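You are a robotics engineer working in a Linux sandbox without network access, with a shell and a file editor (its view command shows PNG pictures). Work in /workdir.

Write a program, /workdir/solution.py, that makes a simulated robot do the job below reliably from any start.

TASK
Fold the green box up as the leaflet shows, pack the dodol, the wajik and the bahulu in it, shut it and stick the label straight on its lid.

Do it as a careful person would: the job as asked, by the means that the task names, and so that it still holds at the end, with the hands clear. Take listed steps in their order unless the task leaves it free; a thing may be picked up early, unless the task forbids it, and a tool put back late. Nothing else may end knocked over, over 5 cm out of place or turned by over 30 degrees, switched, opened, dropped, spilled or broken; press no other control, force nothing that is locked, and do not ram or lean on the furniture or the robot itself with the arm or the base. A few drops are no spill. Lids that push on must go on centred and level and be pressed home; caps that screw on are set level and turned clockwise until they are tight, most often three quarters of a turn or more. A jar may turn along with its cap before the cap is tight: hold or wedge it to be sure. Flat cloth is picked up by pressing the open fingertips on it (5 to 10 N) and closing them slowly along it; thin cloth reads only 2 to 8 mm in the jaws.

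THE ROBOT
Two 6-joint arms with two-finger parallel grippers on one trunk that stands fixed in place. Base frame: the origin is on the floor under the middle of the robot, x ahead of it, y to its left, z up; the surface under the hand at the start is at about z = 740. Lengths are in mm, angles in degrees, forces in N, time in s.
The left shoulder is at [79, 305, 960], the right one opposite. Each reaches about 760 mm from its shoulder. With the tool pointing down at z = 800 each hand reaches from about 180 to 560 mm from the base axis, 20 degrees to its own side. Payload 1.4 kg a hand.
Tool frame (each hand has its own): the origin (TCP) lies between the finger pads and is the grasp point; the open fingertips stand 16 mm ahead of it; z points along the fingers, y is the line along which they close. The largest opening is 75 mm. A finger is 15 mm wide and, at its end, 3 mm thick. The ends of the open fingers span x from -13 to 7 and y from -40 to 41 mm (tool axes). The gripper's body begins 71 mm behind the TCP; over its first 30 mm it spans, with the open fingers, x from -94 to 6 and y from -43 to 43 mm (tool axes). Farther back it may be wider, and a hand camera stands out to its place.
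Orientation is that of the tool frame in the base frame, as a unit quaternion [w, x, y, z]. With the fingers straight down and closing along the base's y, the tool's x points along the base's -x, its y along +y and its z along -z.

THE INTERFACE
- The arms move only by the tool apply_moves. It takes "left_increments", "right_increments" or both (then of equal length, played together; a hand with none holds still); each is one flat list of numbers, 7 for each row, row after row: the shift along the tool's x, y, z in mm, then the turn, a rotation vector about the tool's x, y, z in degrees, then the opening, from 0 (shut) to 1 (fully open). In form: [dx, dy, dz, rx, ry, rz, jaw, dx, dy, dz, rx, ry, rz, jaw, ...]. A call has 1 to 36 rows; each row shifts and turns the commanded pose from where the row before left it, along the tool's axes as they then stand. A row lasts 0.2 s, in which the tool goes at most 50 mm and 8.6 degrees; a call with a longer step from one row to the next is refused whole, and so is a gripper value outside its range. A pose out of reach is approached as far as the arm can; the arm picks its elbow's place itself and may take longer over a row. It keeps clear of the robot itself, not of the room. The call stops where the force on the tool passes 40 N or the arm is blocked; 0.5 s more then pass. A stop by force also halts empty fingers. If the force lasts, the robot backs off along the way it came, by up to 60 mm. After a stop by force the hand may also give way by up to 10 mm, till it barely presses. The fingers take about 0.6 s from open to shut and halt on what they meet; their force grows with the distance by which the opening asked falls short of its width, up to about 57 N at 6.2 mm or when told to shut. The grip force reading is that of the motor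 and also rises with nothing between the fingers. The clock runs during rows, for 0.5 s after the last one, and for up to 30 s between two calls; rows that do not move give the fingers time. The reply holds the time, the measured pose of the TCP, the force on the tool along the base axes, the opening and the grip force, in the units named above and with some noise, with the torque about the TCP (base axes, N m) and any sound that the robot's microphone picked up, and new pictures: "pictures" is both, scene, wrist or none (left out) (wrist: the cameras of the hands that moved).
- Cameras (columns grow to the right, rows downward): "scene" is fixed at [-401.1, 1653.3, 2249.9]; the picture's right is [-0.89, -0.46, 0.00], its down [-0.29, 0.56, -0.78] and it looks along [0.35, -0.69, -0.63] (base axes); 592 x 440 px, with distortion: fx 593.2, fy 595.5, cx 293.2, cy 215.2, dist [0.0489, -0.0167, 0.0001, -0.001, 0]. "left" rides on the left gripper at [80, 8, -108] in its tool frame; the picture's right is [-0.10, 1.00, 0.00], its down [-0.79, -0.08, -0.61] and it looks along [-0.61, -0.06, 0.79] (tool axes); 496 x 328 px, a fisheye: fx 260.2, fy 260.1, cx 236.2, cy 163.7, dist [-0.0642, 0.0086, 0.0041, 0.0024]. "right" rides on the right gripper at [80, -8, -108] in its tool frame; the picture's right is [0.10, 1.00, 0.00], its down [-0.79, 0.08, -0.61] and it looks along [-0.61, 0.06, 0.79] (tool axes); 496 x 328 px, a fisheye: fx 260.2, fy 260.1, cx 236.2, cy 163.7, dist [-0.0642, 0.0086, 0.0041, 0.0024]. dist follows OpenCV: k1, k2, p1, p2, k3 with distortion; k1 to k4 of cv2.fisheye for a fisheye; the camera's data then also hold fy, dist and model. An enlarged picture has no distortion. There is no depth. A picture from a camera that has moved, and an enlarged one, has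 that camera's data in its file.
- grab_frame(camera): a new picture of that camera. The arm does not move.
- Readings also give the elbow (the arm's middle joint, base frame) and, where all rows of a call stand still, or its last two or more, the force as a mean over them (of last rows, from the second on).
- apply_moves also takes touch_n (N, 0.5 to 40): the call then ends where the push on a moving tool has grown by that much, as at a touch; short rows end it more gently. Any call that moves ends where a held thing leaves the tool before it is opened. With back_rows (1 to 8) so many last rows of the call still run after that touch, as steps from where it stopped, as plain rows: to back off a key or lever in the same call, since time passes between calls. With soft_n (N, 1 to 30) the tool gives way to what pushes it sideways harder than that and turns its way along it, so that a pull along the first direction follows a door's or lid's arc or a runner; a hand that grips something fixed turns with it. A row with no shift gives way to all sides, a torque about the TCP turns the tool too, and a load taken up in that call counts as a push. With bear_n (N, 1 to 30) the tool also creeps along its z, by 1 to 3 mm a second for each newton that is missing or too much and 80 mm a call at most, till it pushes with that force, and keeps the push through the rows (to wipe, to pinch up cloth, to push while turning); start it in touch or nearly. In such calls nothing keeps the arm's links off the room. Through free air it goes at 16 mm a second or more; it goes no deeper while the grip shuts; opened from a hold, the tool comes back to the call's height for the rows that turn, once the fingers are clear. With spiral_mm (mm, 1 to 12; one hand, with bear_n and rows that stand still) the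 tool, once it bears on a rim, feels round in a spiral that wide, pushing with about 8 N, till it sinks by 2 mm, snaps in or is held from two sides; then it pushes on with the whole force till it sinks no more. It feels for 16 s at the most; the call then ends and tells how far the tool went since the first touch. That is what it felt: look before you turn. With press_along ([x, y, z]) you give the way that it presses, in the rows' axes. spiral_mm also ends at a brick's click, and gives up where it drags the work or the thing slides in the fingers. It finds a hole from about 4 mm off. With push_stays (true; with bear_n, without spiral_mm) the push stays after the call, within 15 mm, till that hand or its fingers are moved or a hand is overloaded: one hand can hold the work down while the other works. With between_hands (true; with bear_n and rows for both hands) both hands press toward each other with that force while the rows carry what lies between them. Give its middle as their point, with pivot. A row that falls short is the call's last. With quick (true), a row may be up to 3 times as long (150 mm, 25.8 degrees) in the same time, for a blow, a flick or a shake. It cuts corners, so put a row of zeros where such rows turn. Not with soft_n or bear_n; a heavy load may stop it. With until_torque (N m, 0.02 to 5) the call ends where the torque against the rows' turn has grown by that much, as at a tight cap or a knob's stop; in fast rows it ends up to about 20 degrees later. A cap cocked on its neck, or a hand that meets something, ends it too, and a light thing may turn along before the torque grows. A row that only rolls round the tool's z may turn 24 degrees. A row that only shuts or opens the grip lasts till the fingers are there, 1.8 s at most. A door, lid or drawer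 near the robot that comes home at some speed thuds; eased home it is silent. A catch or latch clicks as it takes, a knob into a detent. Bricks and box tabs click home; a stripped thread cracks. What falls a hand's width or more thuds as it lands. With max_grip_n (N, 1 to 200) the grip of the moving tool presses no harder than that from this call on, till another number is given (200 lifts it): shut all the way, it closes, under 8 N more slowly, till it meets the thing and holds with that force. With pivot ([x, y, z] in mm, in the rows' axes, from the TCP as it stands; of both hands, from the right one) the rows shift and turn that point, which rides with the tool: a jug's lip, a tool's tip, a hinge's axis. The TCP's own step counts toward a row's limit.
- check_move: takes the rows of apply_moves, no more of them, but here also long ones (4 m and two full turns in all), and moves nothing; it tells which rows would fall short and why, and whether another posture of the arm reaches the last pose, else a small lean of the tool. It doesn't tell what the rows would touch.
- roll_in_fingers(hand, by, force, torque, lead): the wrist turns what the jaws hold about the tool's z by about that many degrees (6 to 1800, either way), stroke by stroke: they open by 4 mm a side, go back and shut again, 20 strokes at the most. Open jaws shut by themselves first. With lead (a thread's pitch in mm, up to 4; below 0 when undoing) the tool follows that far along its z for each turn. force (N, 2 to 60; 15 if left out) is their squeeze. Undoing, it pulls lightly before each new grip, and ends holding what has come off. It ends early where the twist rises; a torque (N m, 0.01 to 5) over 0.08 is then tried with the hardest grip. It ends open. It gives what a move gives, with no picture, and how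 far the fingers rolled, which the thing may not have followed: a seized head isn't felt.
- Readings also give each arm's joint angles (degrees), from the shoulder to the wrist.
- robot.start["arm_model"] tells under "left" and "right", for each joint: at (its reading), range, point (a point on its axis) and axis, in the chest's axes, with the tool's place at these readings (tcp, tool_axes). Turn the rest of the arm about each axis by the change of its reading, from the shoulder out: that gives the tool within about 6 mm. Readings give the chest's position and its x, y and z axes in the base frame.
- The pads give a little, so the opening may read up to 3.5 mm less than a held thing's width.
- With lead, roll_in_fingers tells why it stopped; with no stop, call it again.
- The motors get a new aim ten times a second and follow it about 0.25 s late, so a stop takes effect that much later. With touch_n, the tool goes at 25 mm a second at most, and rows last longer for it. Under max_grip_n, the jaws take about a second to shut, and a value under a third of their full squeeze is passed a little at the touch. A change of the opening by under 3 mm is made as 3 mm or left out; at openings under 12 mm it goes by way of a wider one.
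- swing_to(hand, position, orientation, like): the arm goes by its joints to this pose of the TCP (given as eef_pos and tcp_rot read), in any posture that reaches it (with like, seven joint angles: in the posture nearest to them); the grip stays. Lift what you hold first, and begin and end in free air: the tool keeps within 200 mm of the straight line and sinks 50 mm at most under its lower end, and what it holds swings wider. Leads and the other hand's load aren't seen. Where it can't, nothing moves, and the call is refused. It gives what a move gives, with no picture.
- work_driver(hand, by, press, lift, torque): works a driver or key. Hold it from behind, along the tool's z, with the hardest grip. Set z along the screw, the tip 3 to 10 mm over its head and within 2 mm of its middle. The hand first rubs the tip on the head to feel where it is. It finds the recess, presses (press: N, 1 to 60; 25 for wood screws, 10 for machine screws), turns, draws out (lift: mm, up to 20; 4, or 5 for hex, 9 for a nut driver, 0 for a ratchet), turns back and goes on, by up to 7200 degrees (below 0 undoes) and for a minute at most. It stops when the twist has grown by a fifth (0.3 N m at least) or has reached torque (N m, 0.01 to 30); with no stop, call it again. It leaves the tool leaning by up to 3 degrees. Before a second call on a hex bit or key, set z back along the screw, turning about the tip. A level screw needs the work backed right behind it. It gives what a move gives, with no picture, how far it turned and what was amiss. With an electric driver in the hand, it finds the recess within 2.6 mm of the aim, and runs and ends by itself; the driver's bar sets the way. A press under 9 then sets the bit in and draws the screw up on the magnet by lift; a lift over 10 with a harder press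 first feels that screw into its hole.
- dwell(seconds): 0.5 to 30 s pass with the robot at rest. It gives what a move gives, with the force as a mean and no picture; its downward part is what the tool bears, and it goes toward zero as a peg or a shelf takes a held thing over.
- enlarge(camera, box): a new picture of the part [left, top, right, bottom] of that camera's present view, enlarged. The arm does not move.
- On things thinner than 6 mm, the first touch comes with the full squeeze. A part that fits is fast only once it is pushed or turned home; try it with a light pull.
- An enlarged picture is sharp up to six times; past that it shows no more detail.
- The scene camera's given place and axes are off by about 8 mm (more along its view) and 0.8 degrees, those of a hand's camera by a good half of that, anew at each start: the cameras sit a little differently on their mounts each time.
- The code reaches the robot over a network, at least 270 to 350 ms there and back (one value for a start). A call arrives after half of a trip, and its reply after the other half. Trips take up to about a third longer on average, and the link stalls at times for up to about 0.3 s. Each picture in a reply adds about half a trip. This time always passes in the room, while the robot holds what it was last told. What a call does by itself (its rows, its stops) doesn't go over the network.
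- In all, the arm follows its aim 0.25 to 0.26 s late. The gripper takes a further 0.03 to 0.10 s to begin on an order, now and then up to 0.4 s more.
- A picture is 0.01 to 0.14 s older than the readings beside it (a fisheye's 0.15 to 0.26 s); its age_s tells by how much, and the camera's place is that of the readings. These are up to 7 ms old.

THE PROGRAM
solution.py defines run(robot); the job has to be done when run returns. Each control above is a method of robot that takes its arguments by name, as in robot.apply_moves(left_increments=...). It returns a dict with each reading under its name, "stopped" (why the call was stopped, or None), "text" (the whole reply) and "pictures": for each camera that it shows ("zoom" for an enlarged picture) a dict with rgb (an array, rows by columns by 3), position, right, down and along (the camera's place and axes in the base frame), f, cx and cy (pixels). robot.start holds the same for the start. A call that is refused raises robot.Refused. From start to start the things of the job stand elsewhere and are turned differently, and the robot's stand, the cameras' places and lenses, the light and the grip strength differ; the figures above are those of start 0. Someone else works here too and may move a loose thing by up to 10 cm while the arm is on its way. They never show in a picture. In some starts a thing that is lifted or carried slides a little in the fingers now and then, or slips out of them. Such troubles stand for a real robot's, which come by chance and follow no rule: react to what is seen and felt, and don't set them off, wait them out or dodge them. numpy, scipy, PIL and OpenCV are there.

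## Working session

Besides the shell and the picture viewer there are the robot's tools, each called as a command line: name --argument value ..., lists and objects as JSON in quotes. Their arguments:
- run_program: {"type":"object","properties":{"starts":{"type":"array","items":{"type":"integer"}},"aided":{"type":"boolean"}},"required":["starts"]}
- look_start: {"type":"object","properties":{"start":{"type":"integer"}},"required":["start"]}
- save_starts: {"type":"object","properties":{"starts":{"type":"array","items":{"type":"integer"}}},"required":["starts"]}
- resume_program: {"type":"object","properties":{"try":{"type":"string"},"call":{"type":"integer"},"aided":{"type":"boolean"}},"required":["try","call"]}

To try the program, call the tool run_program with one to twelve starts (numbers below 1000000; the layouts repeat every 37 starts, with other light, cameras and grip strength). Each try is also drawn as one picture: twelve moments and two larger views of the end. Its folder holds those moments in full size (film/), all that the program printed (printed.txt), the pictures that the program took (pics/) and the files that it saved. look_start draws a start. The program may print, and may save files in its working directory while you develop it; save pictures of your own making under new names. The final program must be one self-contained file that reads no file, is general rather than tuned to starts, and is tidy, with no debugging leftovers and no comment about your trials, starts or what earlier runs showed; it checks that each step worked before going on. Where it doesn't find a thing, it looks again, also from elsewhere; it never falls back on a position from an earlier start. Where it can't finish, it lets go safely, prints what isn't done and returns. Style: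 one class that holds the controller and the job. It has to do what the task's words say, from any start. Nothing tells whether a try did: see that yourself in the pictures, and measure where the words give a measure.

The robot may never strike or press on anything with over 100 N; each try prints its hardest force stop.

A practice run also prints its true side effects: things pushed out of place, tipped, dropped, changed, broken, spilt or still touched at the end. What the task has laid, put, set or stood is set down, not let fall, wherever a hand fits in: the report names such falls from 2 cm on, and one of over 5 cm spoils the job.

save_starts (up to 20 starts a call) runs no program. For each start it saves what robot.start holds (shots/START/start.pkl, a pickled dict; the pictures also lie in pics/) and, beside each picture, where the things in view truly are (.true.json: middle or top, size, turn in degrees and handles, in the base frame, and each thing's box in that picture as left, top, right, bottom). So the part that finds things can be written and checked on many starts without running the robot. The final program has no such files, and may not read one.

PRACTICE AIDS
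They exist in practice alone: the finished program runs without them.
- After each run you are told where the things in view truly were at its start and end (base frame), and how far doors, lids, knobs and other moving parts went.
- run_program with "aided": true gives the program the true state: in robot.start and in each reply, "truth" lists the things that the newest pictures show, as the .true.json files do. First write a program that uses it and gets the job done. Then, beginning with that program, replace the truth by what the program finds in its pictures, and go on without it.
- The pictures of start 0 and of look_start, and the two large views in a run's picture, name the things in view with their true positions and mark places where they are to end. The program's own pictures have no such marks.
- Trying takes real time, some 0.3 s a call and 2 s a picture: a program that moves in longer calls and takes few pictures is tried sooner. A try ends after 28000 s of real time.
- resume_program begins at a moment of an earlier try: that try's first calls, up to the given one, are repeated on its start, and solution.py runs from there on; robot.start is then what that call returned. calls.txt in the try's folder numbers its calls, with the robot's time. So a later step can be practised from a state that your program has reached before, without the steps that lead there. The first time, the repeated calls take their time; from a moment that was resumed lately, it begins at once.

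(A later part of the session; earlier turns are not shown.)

```bash
cd /workdir && cat src/30_plan.py
```

```text
    # ---------------------------------------------------------------- choosing how to do a step

    def step(self, title, run, costs, touch=(), held=False, **phases):
        """A step in the box frame. Its waypoints hold one pose for each of its variants."""
        last = dict(force=np.zeros(3), at=np.zeros(3), angles={})
        for way in sum(phases.values(), []):
            way.update({k: v for k, v in last.items() if way.get(k) is None})
            last = {k: way[k] for k in ("goal", "jaw", "force", "at", "angles")}
        ways = sum(phases.values(), [])
        ways = ways[:1] + [b for a, b in zip(ways, ways[1:]) if b["goal"] is not a["goal"] or b["jaw"] != a["jaw"]]
        s = SimpleNamespace(title=title, run=run, phases=phases, touch=touch, held=held, holders=None,
                            goals=np.stack([way["goal"] for way in ways], 1),
                            slabs=[self.slabs(way["angles"]) for way in ways],
                            jaws=np.array([way["jaw"] for way in ways], float),
                            forces=np.array([way["force"] for way in ways], float),
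                            at=np.stack([np.broadcast_to(way["at"], (len(costs), 3)) for way in ways], 1))
        s.gaps = {h: np.min([self.gap(self.hand_balls(h, s.goals[:, k], s.jaws[k]), slabs, touch)
                             for k, slabs in enumerate(s.slabs)], 0) for h in HANDS}
        s.costs = {h: costs - np.minimum(s.gaps[h], 8) for h in HANDS}
        return s

    def holders(self, step):
        """The ways in which shut fingers can press on the floor while a step is done."""
        if step.holders is None:
            turns, tilts = uprights()
            k, x, y = choices(range(len(turns)), (-70, -35, 0, 35, 70), (-28, 0, 28))
            corners = np.array([(-6.5, 0, 0), (6, 0, 0), (0, 2.7, 0), (0, -2.7, 0)])
            at = corners[(turns[k, 2] @ corners.T).argmin(1)] * (tilts[k, None] > 0)
            goals = placed(turns[k], np.c_[x, y, np.full(len(k), 2 * HALF_CARD)], at)
            slabs = {(name, slab[0].round().tobytes()): slab for s in step.slabs[::2] for name, slab in s.items()}
            gaps = self.gap(self.hand_balls("left", goals, 0), slabs)
            good = gaps > 2
            step.holders = SimpleNamespace(
                title="hold", touch=(), goals=np.stack([shift(0, 0, 35) @ goals, goals], 1)[good],
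                slabs=[step.slabs[0], slabs], jaws=np.zeros(2), forces=np.array([0 * Z, -HOLD * Z]),
                at=np.stack([at, at], 1)[good], gaps=dict.fromkeys(HANDS, gaps[good]),
                costs=dict.fromkeys(HANDS, (tilts[k] / 5 + np.hypot(x, 1.5 * y) / 14 - np.minimum(gaps, 10))[good]))
        return step.holders

    def variants(self, step, h, place, margin, count):
        """Some of the variants of a step that a hand can do with the box at a place, the best first."""
        index = np.flatnonzero(step.gaps[h] > 0)
        for keys in ([0], [len(step.jaws) // 2, -1], slice(None)):
            if not len(index):
                return []
            q, spare = self.motor_angles(h, place @ step.goals[index][:, keys])
            good = (spare.min(1) > 2 + margin / 2) & (abs(np.diff(q, axis=1)).max((1, 2), initial=0) < 200)
            index, q, spare = index[good], q[good], spare[good].min(1)
        costs = step.costs[h][index] - np.minimum(spare, 10)
        order, found = np.argsort(costs + self.random.uniform(0, 6 * step.held if step.title != "hold" else 9, len(costs))), []
        for part in np.split(order, range(count, len(order), count))[:6]:
            if len(found) >= count / 2 or not len(part):
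                break
            push = self.torques(self.arms[h], q[part], step.forces @ place[:3, :3].T, step.at[index[part]])
            body = self.body(h, q[part], step.jaws, push)
            room = self.room(body, step.touch).min(1)
            arm = carry(inv(place), body[:, :, 1, len(self.hand):])
            for k, slabs in enumerate(step.slabs):
                for frame, low, high in slabs.values():
                    room = np.minimum(room, box_distance(carry(inv(frame), arm[:, k]), low, high).min(1) - 42)
            found += [SimpleNamespace(step=step, hand=h, index=index[v], body=body[i], holder=None,
                                      cost=costs[v] - min(room[i], 15)) for i, v in enumerate(part) if room[i] > margin]
        return sorted(found, key=lambda job: job.cost)

    def arrange(self, step, place, margin=0):
        """The best way to do a step with the box at a place, or None."""
        jobs = []
        for h in HANDS:
            found = self.variants(step, h, place, margin, 24 if step.held else 12)[:24]
            if found and step.held:
                holders = self.variants(self.holders(step), OTHER[h], place, margin, 70)[:70]
                if not holders:
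                    continue
                bodies = np.array([holder.body[1] for holder in holders])[:, None]
                for job in found:
                    gaps = self.apart(job.body[::3], bodies).min(1)
                    costs = np.array([holder.cost for holder in holders]) - np.minimum(gaps, 25) + 99 * (gaps < margin)
                    job.holder, job.cost = holders[costs.argmin()], job.cost + costs.min()
                found = [job for job in found if self.apart(job.body[:, None], job.holder.body).min() > margin]
            jobs += found
        return min(jobs, key=lambda job: job.cost, default=None)

    # ---------------------------------------------------------------- doing a step

    def begin(self, job):
        """Brings the hands to a step, with a last look at the box from where it is done."""
        h, holder, planned = job.hand, job.holder, self.box
        self.reach(h, planned @ job.step.goals[job.index, 0], job.step.jaws[0], job.body)
        view = self.shoot(h)
        fit = self.look(h, view=view)
        job.place = self.eye(view) @ inv(fit.eye) if fit else self.box
        if norm(carry(job.place, self.edges.points) - carry(planned, self.edges.points)).max() > 25:
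            raise Snag("the box is not where it was")
        if holder:
            above, goal = self.box @ holder.step.goals[holder.index]
            self.travel(holder.hand, above, 0)
            self.move({holder.hand: [shift(0, 0, 7) @ goal, to(goal, force=-3 * Z, at=holder.step.at[holder.index, 1], rows=2),
                                     to(force=-HOLD * Z, rows=2)]}, 15)
        self.touched = True

    def play(self, job, phase, scale=1.0, **options):
        """Does one phase of a step. The holder pushes back against half of the sideways force."""
        ways = [dict(way, goal=job.place @ way["goal"][job.index], force=job.place[:3, :3] @ way["force"] * scale,
                     at=np.broadcast_to(way["at"], (len(way["goal"]), 3))[job.index]) for way in job.step.phases[phase]]
        plans = {job.hand: ways}
        if job.holder:
            plans[job.holder.hand] = [to(force=-HOLD * Z - row[1] * (0.4, 0.4, 0)) for row in self.expand(job.hand, ways, 14)]
        self.move(plans, 14, **options)

    def bend(self, job, *phases, seconds=0):
        """Plays phases that bend creases, learns how stiff these are, and holds the last bend."""
        scale = 1.0
        for phase in phases:
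            self.play(job, phase, scale)
            scale = np.clip(scale * (1 + 0.8 * self.lack(job.hand)), 0.6, 1.7)
        self.move({job.hand: to(force=job.place[:3, :3] @ job.step.phases[phase][-1]["force"] * scale, rows=2)})
        if seconds:
            self.wait(seconds)
        return scale

    def end(self, job):
        if job.holder:
            h = job.holder.hand
            self.move({h: [to(force=0 * Z, rows=2), shift(0, 0, 40) @ self.arms[h].goal]})

    # ---------------------------------------------------------------- moving the box

    def box_room(self, places):
        """What the box has to spare from the things about it and from the table's edge, at these places."""
        poses = np.array(list(self.folded().values()))[self.edges.panel[::3]]
        points = carry(places, (poses[:, :3, :3] @ self.edges.points[::3, :, None])[..., 0] + poses[:, :3, 3])
        gaps = [box_distance(carry(inv(frame), points), low, high).min(-1) - 8
                for frame, low, high in (*self.obstacles.values(), (np.eye(4), *PLATE))]
        floor = carry(places, np.c_[self.panels["floor"].outline, np.zeros(4)])
        return np.stack([*gaps, floor[..., 0].min(-1) - self.table_edge + 25, points[..., 0].mean(-1) - self.table_edge - 60], -1)

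    def slides(self, count):
        """Ways along which the box can slide, each as a row of places; those toward the middle first."""
        middle = np.array([0, 55 * cos(min(self.angles["back"], 90)), 0])
        now = np.r_[carry(self.box, middle)[:2], heading(self.box)]
        home = np.array([380, 0, now[2] + wrap(-90 - now[2])])
        ends = now + (home - now) * self.random.uniform(0, 1, (count, 3)).round(0) * self.random.uniform(0.3, 1.2, (count, 1))
        ends += self.random.normal(0, 1, (count, 3)) * (60, 70, 45) * self.random.uniform(0.3, 1, (count, 1))
        ways = planar(*np.moveaxis(now + (ends - now)[:, None] * np.linspace(0, 1, 9)[:, None], -1, 0)) @ shift(-middle)
        room = self.box_room(ways)
        good = (room > np.minimum(room[:, :1] - 2, 0)).all((1, 2)) & (abs(ends[:, 2] - now[2]) < 110)
        costs = norm((ends - home) * (1, 0.7, 0.8)) + 0.4 * norm((ends - now) * (1, 1, 1.2)) - 3 * np.minimum(room[:, -1].min(-1), 15)
        return ways[good][costs[good].argsort()]

    def slide_job(self, grips, way):
        """The best of some grips with which a hand can take the box along a way."""
        for job in grips:
            h = job.hand
            q, spare = self.motor_angles(h, np.concatenate([way, shift(0, 0, 45) @ way[-1:]]) @ job.step.goals[job.index, -2])
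            if spare.min() > 3 and abs(np.diff(q, axis=0)).max() < 100:
                body = self.body(h, q, 40)
                if self.room(body).min() > 0:
                    return SimpleNamespace(**{**vars(job), "body": np.concatenate([job.body, body]), "way": way})
        return None

    def shift_for(self, steps):
        """Slides the box to where one of these steps can be done, or else toward the middle."""
        grips = sorted((job for step in self.handles() for h in HANDS for job in self.variants(step, h, self.box, 0, 40)),
                       key=lambda job: job.cost)
        jobs = (self.slide_job(grips, way) for way in self.slides(900)[:150])
        fallback = []
        for job in filter(None, jobs):
            if any(self.arrange(step, job.way[-1], 6) for step in steps):
                return self.slide(job)
            fallback.append(job)
            if len(fallback) == 40:
                break
        if not fallback:
            raise Snag("the box can't be moved")
        self.slide(fallback[self.random.integers(len(fallback) + 1) // 2])

    def slide(self, job):
        self.begin(job)
        self.pinch(job)
        grip = job.step.phases["pinch"][-1]["goal"][job.index]
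        self.move({job.hand: [to(place @ grip, force=-1.5 * Z) for place in job.way[1:]] + [to(rows=2)]}, 16)
        job.place = job.way[-1]
        self.box_places.append(np.r_[job.place[:2, 3], heading(job.place)])
        self.adjust()
        self.play(job, "leave")
        self.inspect(job.hand, job.step.after)
```

```bash
cd /workdir && cat src/40_fold.py src/99_run.py ex/dev.py mk.sh
```

```text
    # ---------------------------------------------------------------- folding

    def moment(self, name, angle):
        """The moment (N mm) that holds a crease at an angle."""
        rest = self.angles[name]
        rest = max(rest, SET_SHARE * (angle - YIELD)) if angle > rest else rest
        rest = min(rest, SET_SHARE * (angle + YIELD)) if angle < -YIELD else rest
        return CREASE * self.panels[name].length * (angle - rest)

    @staticmethod
    def rest_after(peak, seconds):
        return SET_SHARE * (peak - YIELD * np.exp(-seconds / CREEP))

    def flap_angle(self, name):
        return self.angles[name] + (self.angles[name.replace("inner", "top")] if "inner" in name else 0)

    @staticmethod
    def flap_at(name, angle):
        """The crease angles that turn a flap. An inner wall turns about two creases."""
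        return {name: angle / 2, name.replace("inner", "top"): angle / 2} if "inner" in name else {name: angle}

    def lever_step(self, name, top):
        """One finger presses on a flat flap's crease, the other takes its edge, and the hand tips it up."""
        panel, (length, spots) = self.panels[name], FLAPS[name]
        spot, flip, lean = choices(spots, (1, -1), (0, 8, -8))
        crease, x = panel.hinge + panel.axis * spot[:, None] + Z * HALF_CARD, panel.axis * flip[:, None]
        turns = aimed(-Z * cos(lean[:, None]) + x * sin(lean[:, None]), x)
        outward = np.sign(turns[:, :, 1] @ panel.way)
        rest = max(self.flap_angle(name), 0)
        depth = length * sin(rest)

        def on(angle, along, up=0, jaw=None, share=1.0, **more):
            heel = along * (np.exp(1j * np.radians(angle)) if along > 0 else 1)
            span = length * np.exp(1j * np.radians(angle)) - heel
            jaw = jaw or np.sqrt(abs(span) ** 2 - depth ** 2)
            tilt = np.degrees(np.angle(span) - np.arcsin(depth / abs(span))) - 3
            at = np.c_[-6.3 * np.sign(lean), -outward * jaw / 2, 0 * lean]
            goal = placed(spin(panel.axis, tilt) @ turns, crease + panel.way * heel.real + Z * (heel.imag + up), at)
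            return to(goal, jaw=jaw, at=at * (1, share, 1), angles={name: angle}, **more)

        start = length * cos(rest) + 5 - OPEN
        rises = np.linspace(0, 1, 7)[1:]
        step = self.step(
            "lever " + name, self.lever, abs(lean) / 2 + (45 - top) / 2, (name, panel.parent),
            above=[on(rest, start, 50, OPEN)], near=[on(rest, start, 9, OPEN)],
            press=[on(rest, start, 0, OPEN, 0.3, force=-3 * Z, rows=2), to(rows=2), on(rest, start, 0, OPEN, 0.6, force=-16 * Z, rows=2),
                   on(rest, start + 4, share=0.6, rows=4)],
            lift=[on(rest + top * t, start + 4 - (start + 1) * t) for t in rises],
            leave=[on(rest + top, -6, 0, OPEN, force=0 * Z, rows=2), on(rest + top / 2, -8, 8, OPEN), on(rest + 8, start, 60, OPEN)])
        step.after = {name: max(rest, self.rest_after(rest + top, 1))}
        return step

    def lever(self, job):
        self.begin(job)
        self.play(job, "near")
        self.settle(job.hand)
        self.play(job, "press", max_grip_n=30)
        self.play(job, "lift")
        self.play(job, "leave", max_grip_n=200)
        self.inspect(job.hand, job.step.after)

    def pinch_ways(self, name, spots, leans, angle=90.0, depth=26.0):
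        """Waypoints that close a hand on a raised flap and stand it at an angle; the grip on it; the costs."""
        panel, rest = self.panels[name], self.flap_angle(name)
        length = FLAPS[name][0]
        spot, flip, lean = choices(spots, (1, -1), leans)
        x = panel.axis * flip[:, None]
        turns = aimed(-panel.way * cos(lean[:, None]) + x * sin(lean[:, None]), x)
        outward = -np.sign(turns[:, 2, 1])
        frame = self.folded(self.flap_at(name, angle))[name]
        depth = min(depth, length * sin(min(rest, 90)) + 1)

        def at_edge(a, jaw, clear=0, up=0, **more):
            edge = carry(self.folded(self.flap_at(name, a))[name], panel.hinge + panel.way * length + panel.axis * spot[:, None])
            at = np.c_[-6.3 * np.sign(lean), outward * (jaw / 2 - clear), 0 * lean]
            along = frame[:3, :3] @ panel.way
            return to(placed(frame[:3, :3] @ turns, edge + along * (up - depth), at), jaw=jaw,
                      angles=self.flap_at(name, a), **more)

        if rest < angle - 22:
            wide = min(depth / np.tan(np.radians(rest + 90 - angle)) + 24, OPEN)
            rises = np.linspace(rest, angle, 2 + int((angle - rest) / 11))
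            close = [at_edge(a, min(depth / np.tan(np.radians(a + 90 - angle)) + 4, wide - 6), -1.5, force=-2.5 * Z, rows=2)
                     for a in rises[:-1]]
            ways = [at_edge(rest, wide, 7, depth + 22), at_edge(rest, wide, 7), *close]
        else:
            ways = [at_edge(rest, 36, 18, depth + 22), at_edge(rest, 36, 18)]
        ways.append(at_edge(angle, 0, rows=3, force=-2 * Z))
        return ways, inv(frame) @ ways[-1]["goal"], abs(lean) / 5 + abs(angle - 90) / 8

    def pinch(self, job):
        self.play(job, "pinch", max_grip_n=200)
        if not 0.4 < self.width(job.hand) < 7:
            raise Snag("the flap is not in the fingers")

    def letting_go(self, name, grip, angles):
        frame = self.folded(angles)[name]
        along = frame[:3, :3] @ self.panels[name].way
        return [to(frame @ grip, jaw=0, angles=angles, force=0 * Z), to(jaw=34, rows=2), to(shift(along * 55) @ frame @ grip)]

    def fold_step(self, name, peak, seconds, angle):
        """A hand pinches a raised flap and bends it over, against the table."""
        ways, grip, costs = self.pinch_ways(name, FLAPS[name][1], (0, 15, -15, 30, -30, 42, -42), angle)
        rest = max(self.flap_angle(name), self.rest_after(peak, seconds) - 9 * ("inner" in name))

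        def at(a):
            angles = self.flap_at(name, a)
            frame = self.folded(angles)[name]
            moment = self.moment(name, angles[name]) * (a > rest)
            hinge = carry(inv(grip), self.panels[name].hinge + self.panels[name].axis * (grip[:, :3, 3] @ self.panels[name].axis)[:, None, None])
            lever = (inv(frame @ grip)[:, :3, :3] @ self.panels[name].way) * -moment / 6
            return to(frame @ grip, jaw=0, angles=angles, force=-6 * Z, at=hinge[:, 0] + lever)

        loose = max(min(angle, rest + 35), rest)
        step = self.step(
            f"fold {name} {peak}", self.fold, costs, (name, self.panels[name].parent), above=ways[:1], pinch=ways[1:],
            over=[at(a) for a in np.linspace(angle, peak, 2 + int((peak - angle) / 14))[1:]],
            back=[at(a) for a in np.linspace(peak, loose, 2 + int((peak - loose) / 20))[1:]],
            leave=self.letting_go(name, grip, self.flap_at(name, loose)))
        step.seconds, step.after = seconds, self.flap_at(name, rest)
        return step

    def fold(self, job):
        self.begin(job)
        self.pinch(job)
        self.play(job, "over")
        if job.step.seconds:
            self.wait(job.step.seconds)
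        self.play(job, "back")
        self.play(job, "leave")
        self.inspect(job.hand, job.step.after)

    def handles(self):
        """Grips on the standing flaps, by which the box can be slid."""
        steps = []
        for name, (_, spots) in FLAPS.items():
            parent = self.folded()[self.panels[name].line[-2 - ("inner" in name)]]
            if self.flap_angle(name) > 30 and parent[2, 2] > cos(12):
                for angle in (90, 70) if self.flap_angle(name) < 70 else (90,):
                    ways, grip, costs = self.pinch_ways(name, spots, (0, 20, -20), angle)
                    steps.append(self.step("slide by " + name, None, costs, (name, self.panels[name].parent), above=ways[:1], pinch=ways[1:],
                                           leave=self.letting_go(name, grip, self.flap_at(name, angle))))
                    steps[-1].after = self.flap_at(name, max(self.flap_angle(name), self.rest_after(angle, 8)))
        return steps

    def against(self, name, angles, turns, points):
        """Poses in which shut fingers lie against the outer face of a panel, and how far they had to give way."""
        panel, frame = self.panels[name], self.folded(angles)[name]
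        goals = pose(turns, carry(frame, points))
        balls, radii = carry(inv(frame) @ goals, self.fingers[:, :3]), self.fingers[:, 3]
        inside = (balls[..., :2] @ panel.normals.T < panel.limits + radii[:, None]).all(-1)
        depth = np.where(inside, balls[..., 2] + radii, 0).max(-1)
        goals = shift(-frame[:3, 2] * depth[:, None]) @ goals
        goals[:, 2, 3] = np.maximum(goals[:, 2, 3], 8)
        return goals, depth

    def push_step(self, name, peak, seconds):
        """Shut fingers push a standing flap over, while the other hand holds the box."""
        panel, rest = self.panels[name], self.angles[name]
        if "ear" in name:
            radius, spots = 38, (79 * np.sign(panel.outline[0, 1]) * panel.axis[1],)
        else:
            radius, spots = FLAPS[name][0] - 16, FLAPS[name][1]
        turns, tilts = uprights()
        k, spot = choices(range(len(turns)), spots)
        points = (panel.hinge + panel.way * radius + panel.axis * spot[:, None]) * (1, 1, 0)
        after = max(rest, self.rest_after(peak, seconds))
        depths = []

        def at(a, clear=0, up=0, share=None):
            goals, depth = self.against(name, {name: a}, turns[k], points)
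            normal = self.folded({name: a})[name][:3, 2]
            depths.append(depth)
            force = self.moment(name, a) if share is None else self.moment(name, peak) * share
            return to(shift(Z * up - unit(normal * (1, 1, 0.01)) * clear) @ goals, jaw=0, angles={name: a}, force=normal * force / radius)

        start, angles = [at(rest, 14, 65), at(rest, 14)], np.linspace(rest, peak, 10)
        over = [at(a) for a in angles]
        step = self.step(
            "push " + name, self.push, tilts[k] / 5 + np.max(depths, 0) / 3, (name,), True, above=start[:1],
            first=start[1:] + over[:6], second=over[6:8], third=over[8:],
            leave=[at(after + (peak - after) * t, share=t) for t in (0.66, 0.33, 0)] + [at(after - 4, 8, share=0), at(after - 4, 8, 65, 0)])
        step.seconds, step.after = seconds, {name: after}
        return step

    def push(self, job):
        self.begin(job)
        scale = self.bend(job, "first", "second", "third", seconds=job.step.seconds)
        self.play(job, "leave", scale)
        self.end(job)
        self.inspect(job.hand, job.step.after)

    def linked(self, name, grip, angles, wall, far, share=1.0):
        """A waypoint for a hand that holds a panel and bends a wall's crease and the crease at its far end."""
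        frames, panel = self.folded(angles), self.panels[wall]
        near, beyond = self.moment(wall, angles[wall]), self.moment(far, angles[far])
        goal, normal = frames[name] @ grip, max(near - beyond, 1) / WALL
        along = np.clip(near / normal, -40, 140)
        point = carry(frames[wall], panel.hinge + panel.way * along) + panel.axis * (goal[:, :3, 3] @ panel.axis)[:, None]
        force = frames[wall][:3, :3] @ (Z - panel.way * 0.8 * sin(min(angles[wall], 90))) * normal
        return to(goal, jaw=0, angles=angles, force=force * share, at=carry(inv(goal), point[:, None])[:, 0])

    def back_step(self, wing, peak, seconds, lid):
        """A hand takes the lid by a wing and swings the back wall over. The lid is left leaning back."""
        panel = self.panels[wing]
        frames, start = self.folded({wing: 90}), self.angles["back"]
        flip, lean = choices((1, -1), range(-45, 46, 9))
        slope = start + self.angles["lid"]
        x = panel.axis * flip[:, None]
        turns = aimed(-panel.way * cos(lean[:, None]) + Y * sin(lean[:, None]), x)
        grip = pose(turns, panel.hinge + panel.way * 20 + Y * (172 + 14 * sin(lean[:, None])))
        goal, up = frames[wing] @ grip, frames["lid"][:3, 2]
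        after = {"back": max(start, self.rest_after(peak, seconds)), "lid": min(self.angles["lid"], -self.rest_after(-lid, seconds))}

        def at(back, lid, share=1.0):
            return self.linked(wing, grip, {"back": back, "lid": lid, wing: 90}, "back", "lid", share)

        over = [at(start + (peak - start) * t, slope + (peak + lid - slope) * t - start - (peak - start) * t)
                for t in np.linspace(0, 1, 11)[1:]]
        back = [at(after["back"] + (peak - after["back"]) * t, after["lid"] + (lid - after["lid"]) * t) for t in (0.66, 0.33)]
        for way, t in zip(back, (0.66, 0.33)):
            way["force"] = unit(way["force"]) * norm(over[-1]["force"]) * t
        step = self.step(
            f"back {wing} {peak}", self.swing_back, abs(lean) / 12, (wing,), True, above=[to(shift(up * 60) @ goal, jaw=36)],
            pinch=[to(goal), to(jaw=0, rows=3)], first=over[:5], second=over[5:8], third=over[8:],
            leave=back + self.letting_go(wing, grip, {**after, wing: 90}))
        step.seconds, step.after = seconds, after
        return step

    def swing_back(self, job):
        self.begin(job)
        self.pinch(job)
        scale = self.bend(job, "first", "second", "third", seconds=job.step.seconds)
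        self.play(job, "leave", scale)
        self.end(job)
        self.inspect(job.hand, job.step.after)

    def raise_step(self, side, slope):
        """A hand pinches an inner wall and stands its outer wall up."""
        name, outer = side + " inner", side + " outer"
        ways, grip, costs = self.pinch_ways(name, (0, 22, -22), (0, 15, -15, 30, -30))
        fold = self.flap_angle(name)

        def at(a, top):
            return {outer: a, **self.flap_at(name, top - a)}

        over = [self.linked(name, grip, at(92 * t, 90 + (slope - 90) * t), outer, name) for t in np.linspace(0, 1, 8)[1:]]
        rest = self.rest_after(92, 4)
        step = self.step(
            "raise " + side, self.swing_back, costs + (120 - slope) / 3, (name,), True, above=ways[:1], pinch=ways[1:],
            first=over[:3], second=over[3:5], third=over[5:], leave=self.letting_go(name, grip, at(rest + 4, min(rest + fold, slope))))
        step.seconds, step.after = 4, {outer: rest}
        return step

    def roll_step(self, side):
        """One finger rolls the inner wall in, the other backs the outer wall, and both squeeze the tabs home."""
        name, outer = side + " inner", side + " outer"
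        panel, fold, start = self.panels[name], self.flap_angle(name), self.angles[outer]
        spot, flip, lean, tilt = choices((0, 14, -14), (1, -1), (0, 12, -12, 24, -24), (25, 15))
        x = panel.axis * flip[:, None]
        turns = aimed(-Z * cos(lean[:, None]) + x * sin(lean[:, None]), x)
        inward = -np.sign(turns[:, :, 1] @ panel.way)

        def at(a, bent, radius, jaw, share, force, clear=0, up=0, **more):
            angles = {outer: a, **self.flap_at(name, bent)}
            frame = self.folded(angles)[name]
            point = carry(frame, (panel.hinge + panel.way * radius + panel.axis * spot[:, None]) * (1, 1, 0))
            tip = np.c_[-6.3 * np.sign(lean), inward * (jaw / 2 + 2.7 * (a + bent < 170)), 0 * lean]
            goal = placed(spin(panel.axis, -tilt * share) @ turns, point + panel.way * clear + Z * up, tip)
            return to(goal, jaw=jaw, angles=angles, at=tip, force=frame[:3, 2] * force * (1, 1, 1 + 0 * share) * (jaw > 50 or Z), **more)

        step = self.step(
            "roll " + side, self.roll, abs(lean) / 4 + abs(spot) / 7 + (25 - tilt) / 3, (name, outer, side + " top", f"{side} front ear", f"{side} back ear"), True,
            above=[at(start, fold, 38, 66, 1, 0, 14, 45)],
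            over=[at(start, fold, 38, 66, 1, 0, 14), at((start + 80) / 2, fold + 8, 38, 66, 1, 1.5), at(80, max(fold + 16, 60), 38, 66, 1, 2.5),
                  at(85, max(fold + 20, 80), 38, 66, 1, 4), at(88, 100, 38, 66, 1, 5)],
            down=[at(90, 104, 38, 46, 1, 5, rows=3), at(90, 120, 38, 43, 0.6, 5, rows=2), at(90, 136, 40, 37, 0.3, 5, rows=2),
                  at(90, 152, 42, 29, 0, 5, rows=2), at(90, 166, 46, 20, 0, 4, rows=2), at(90, 174, 50, 14, 0, 2, rows=2)],
            squeeze=[at(90, 180, 50, 10, 0, 0), to(jaw=0, force=-4 * Z, rows=4)],
            leave=[to(jaw=30, force=0 * Z, rows=2), at(90, 180, 50, 30, 0, 0, -10, 75)])
        step.after = {outer: 90, **self.flap_at(name, 180)}
        return step

    def roll(self, job):
        self.begin(job)
        for phase in ("over", "down", "squeeze", "leave"):
            self.play(job, phase, max_grip_n=200)
        self.end(job)
        self.inspect(job.hand, job.step.after)

    def folding_steps(self):
        """The steps that can come next, the preferred ones first. There are none once the tray stands."""
        a, steps = self.angles, []
        for name, enough, peak, seconds in (*((f"{h} inner", 35, 115, 0) for h in HANDS), *((f"{h} wing", 82, 152, 14) for h in HANDS),
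                                            ("tuck", 84, 155, 14), ("front", 81, 148, 22)):
            angle = self.flap_angle(name)
            if angle > enough or a["back"] > 20 or ("inner" in name and a[name.replace("inner", "outer")] > 20):
                continue
            if angle < 14:
                steps += [(i, self.lever_step, name, top) for i, top in enumerate((45, 36, 28))]
                continue
            steps += [(0, self.fold_step, name, peak, seconds, tilt) for tilt in (90, 72)]
            if angle < 38:
                steps += [(1 + i, self.fold_step, name, top, 0, tilt) for i, top in enumerate((110, 92)) for tilt in (90, 72)]
            else:
                steps.append((1, self.push_step, name, peak, seconds))
        if not steps and a["back"] < 81:
            steps = [(0, self.back_step, h + " wing", 148, 22, -85) for h in HANDS]
        for side in HANDS if not steps else ():
            ears = [name for name in (side + " front ear", side + " back ear") if a[name] < 76]
            if ears:
                steps += [(0, self.push_step, name, 152, 6) for name in ears]
            elif a[side + " outer"] < 40:
                steps += [(0, self.raise_step, side, slope) for slope in (120, 100)]
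            elif self.flap_angle(side + " inner") < 170:
                steps.append((0, self.roll_step, side))
        return [make(*args) for _, make, *args in sorted(steps, key=lambda s: s[0])]

    def advance(self, steps):
        """Does the first of some steps that can be done, or else moves the box."""
        job = next(filter(None, (self.arrange(step, self.box) for step in steps)), None)
        if job:
            job.step.run(job)
        else:
            self.shift_for(steps)


def run(robot):
    Packer(robot).work()

import os, pickle, re, time, traceback
np.set_printoptions(precision=1, suppress=True, linewidth=220)
START = int(re.findall(r'start(\d+)', os.getcwd() + 'start0')[0])
OUT = open('out.txt', 'w', buffering=1)
def say(*a): print(*a, file=OUT)
class Spy:
    def __init__(s, robot):
        s.r, s.start, s.n, s.truth, s.Refused = robot, robot.start, 0, {}, robot.Refused
        s.note(robot.start)
    def note(s, r):
        s.fresh = {t['name']: t for t in r.get('truth', [])}; s.truth.update(s.fresh)
        for k, v in r.items():
            if ('sound' in k or 'heard' in k or 'micro' in k): say('   SOUND', k, v)
        if r.get('stopped'): say('   STOPPED', r['stopped'])
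        return r
    def __getattr__(s, k):
        f = getattr(s.r, k)
        def g(**kw): s.n += 1; return s.note(f(**kw))
        return g
class Dev(Packer):
    def __init__(s, robot):
        s.views = []; super().__init__(Spy(robot))
    def now(s, n): return s.robot.truth.get('green box ' + {'front': 'front wall', 'back': 'back wall', 'tuck': 'tuck flap'}.get(n, n.replace('inner', 'inner wall').replace('outer', 'outer wall').replace('top', 'wall top').replace('wing', 'lid wing')), {}).get('now', 0.0)
    def cheat(s):
        for n in list(s.panels)[1:]: s.angles[n] = s.now(n)
    def state(s, tag, *hs):
        o = f"[{s.robot.n}] {tag} t={s.reply['t']}"
        B = s.box
        for h in hs:
            M = s.where(h); o += f" | {h[0]} tip{carry(inv(B), M[:3, 3])} err{(M[:3, 3] - s.arms[h].goal[:3, 3]) @ B[:3, :3]} F{s.reply[h + '_wrist_force'] @ B[:3, :3]} w{s.width(h)}"
        tr = s.robot.fresh.values()
        say(o, *[f"B{t['centre'][0]:.0f},{t['centre'][1]:.0f},{t['centre'][2]:.0f},{t['yaw']:.0f},{t['tilt']}" for t in tr if t['name'] == 'green box'],
            *[''.join(w[0] for w in t['name'].split()[2:]) + '=%.1f' % t['now'] for t in sorted(tr, key=lambda t: t['name']) if 'now' in t and abs(t['now']) > .5])
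    def look(s, h, free=None, view=None):
        view = view or s.shoot(h); t = time.time(); n = len(s.box_places)
        f = super().look(h, free, view)
        s.views.append(dict(h=h, n=s.robot.n, reply={k: v for k, v in s.reply.items() if k not in ('pictures', 'text')}, camera=view.camera, q=view.q, force=s.arms[h].force, contact=s.arms[h].contact, truth=dict(s.robot.truth), fit=f and dict(eye=f.eye, normal=f.normal, pull=f.pull), place=len(s.box_places) - 1))
        say(f"  look {h} [{s.robot.n}]", 'NONE' if f is None else f"hits {f.hits} {f.share:.2f} misfit {s.looks[-1].misfit:.0f} place {s.box_places[-1]} {'NEW' * (len(s.box_places) > n)} " + ' '.join(f'{k}={v:.1f}({s.now(k):.1f})' for k, v in f.angles.items()), f'{time.time() - t:.1f}s')
        return f
    def dump(s):
        pickle.dump(dict(views=s.views, start={k: v for k, v in s.robot.start.items()}, learnt={h: s.arms[h].learnt for h in HANDS}), open('log.pkl', 'wb'))
def run(robot):
    p = Dev(robot)
    try: experiment(p)
    except Exception: say(traceback.format_exc())
    p.dump()
#!/bin/bash
# mk.sh [experiment]: builds solution.py
cd /workdir
if [ -z "$1" ]; then cat src/*.py > solution.py; else cat src/[0-8]*.py ex/dev.py ex/$1.py > solution.py; fi
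python3 -m pyflakes solution.py 2>/dev/null; python3 -c "import ast;ast.parse(open('solution.py').read())"
```

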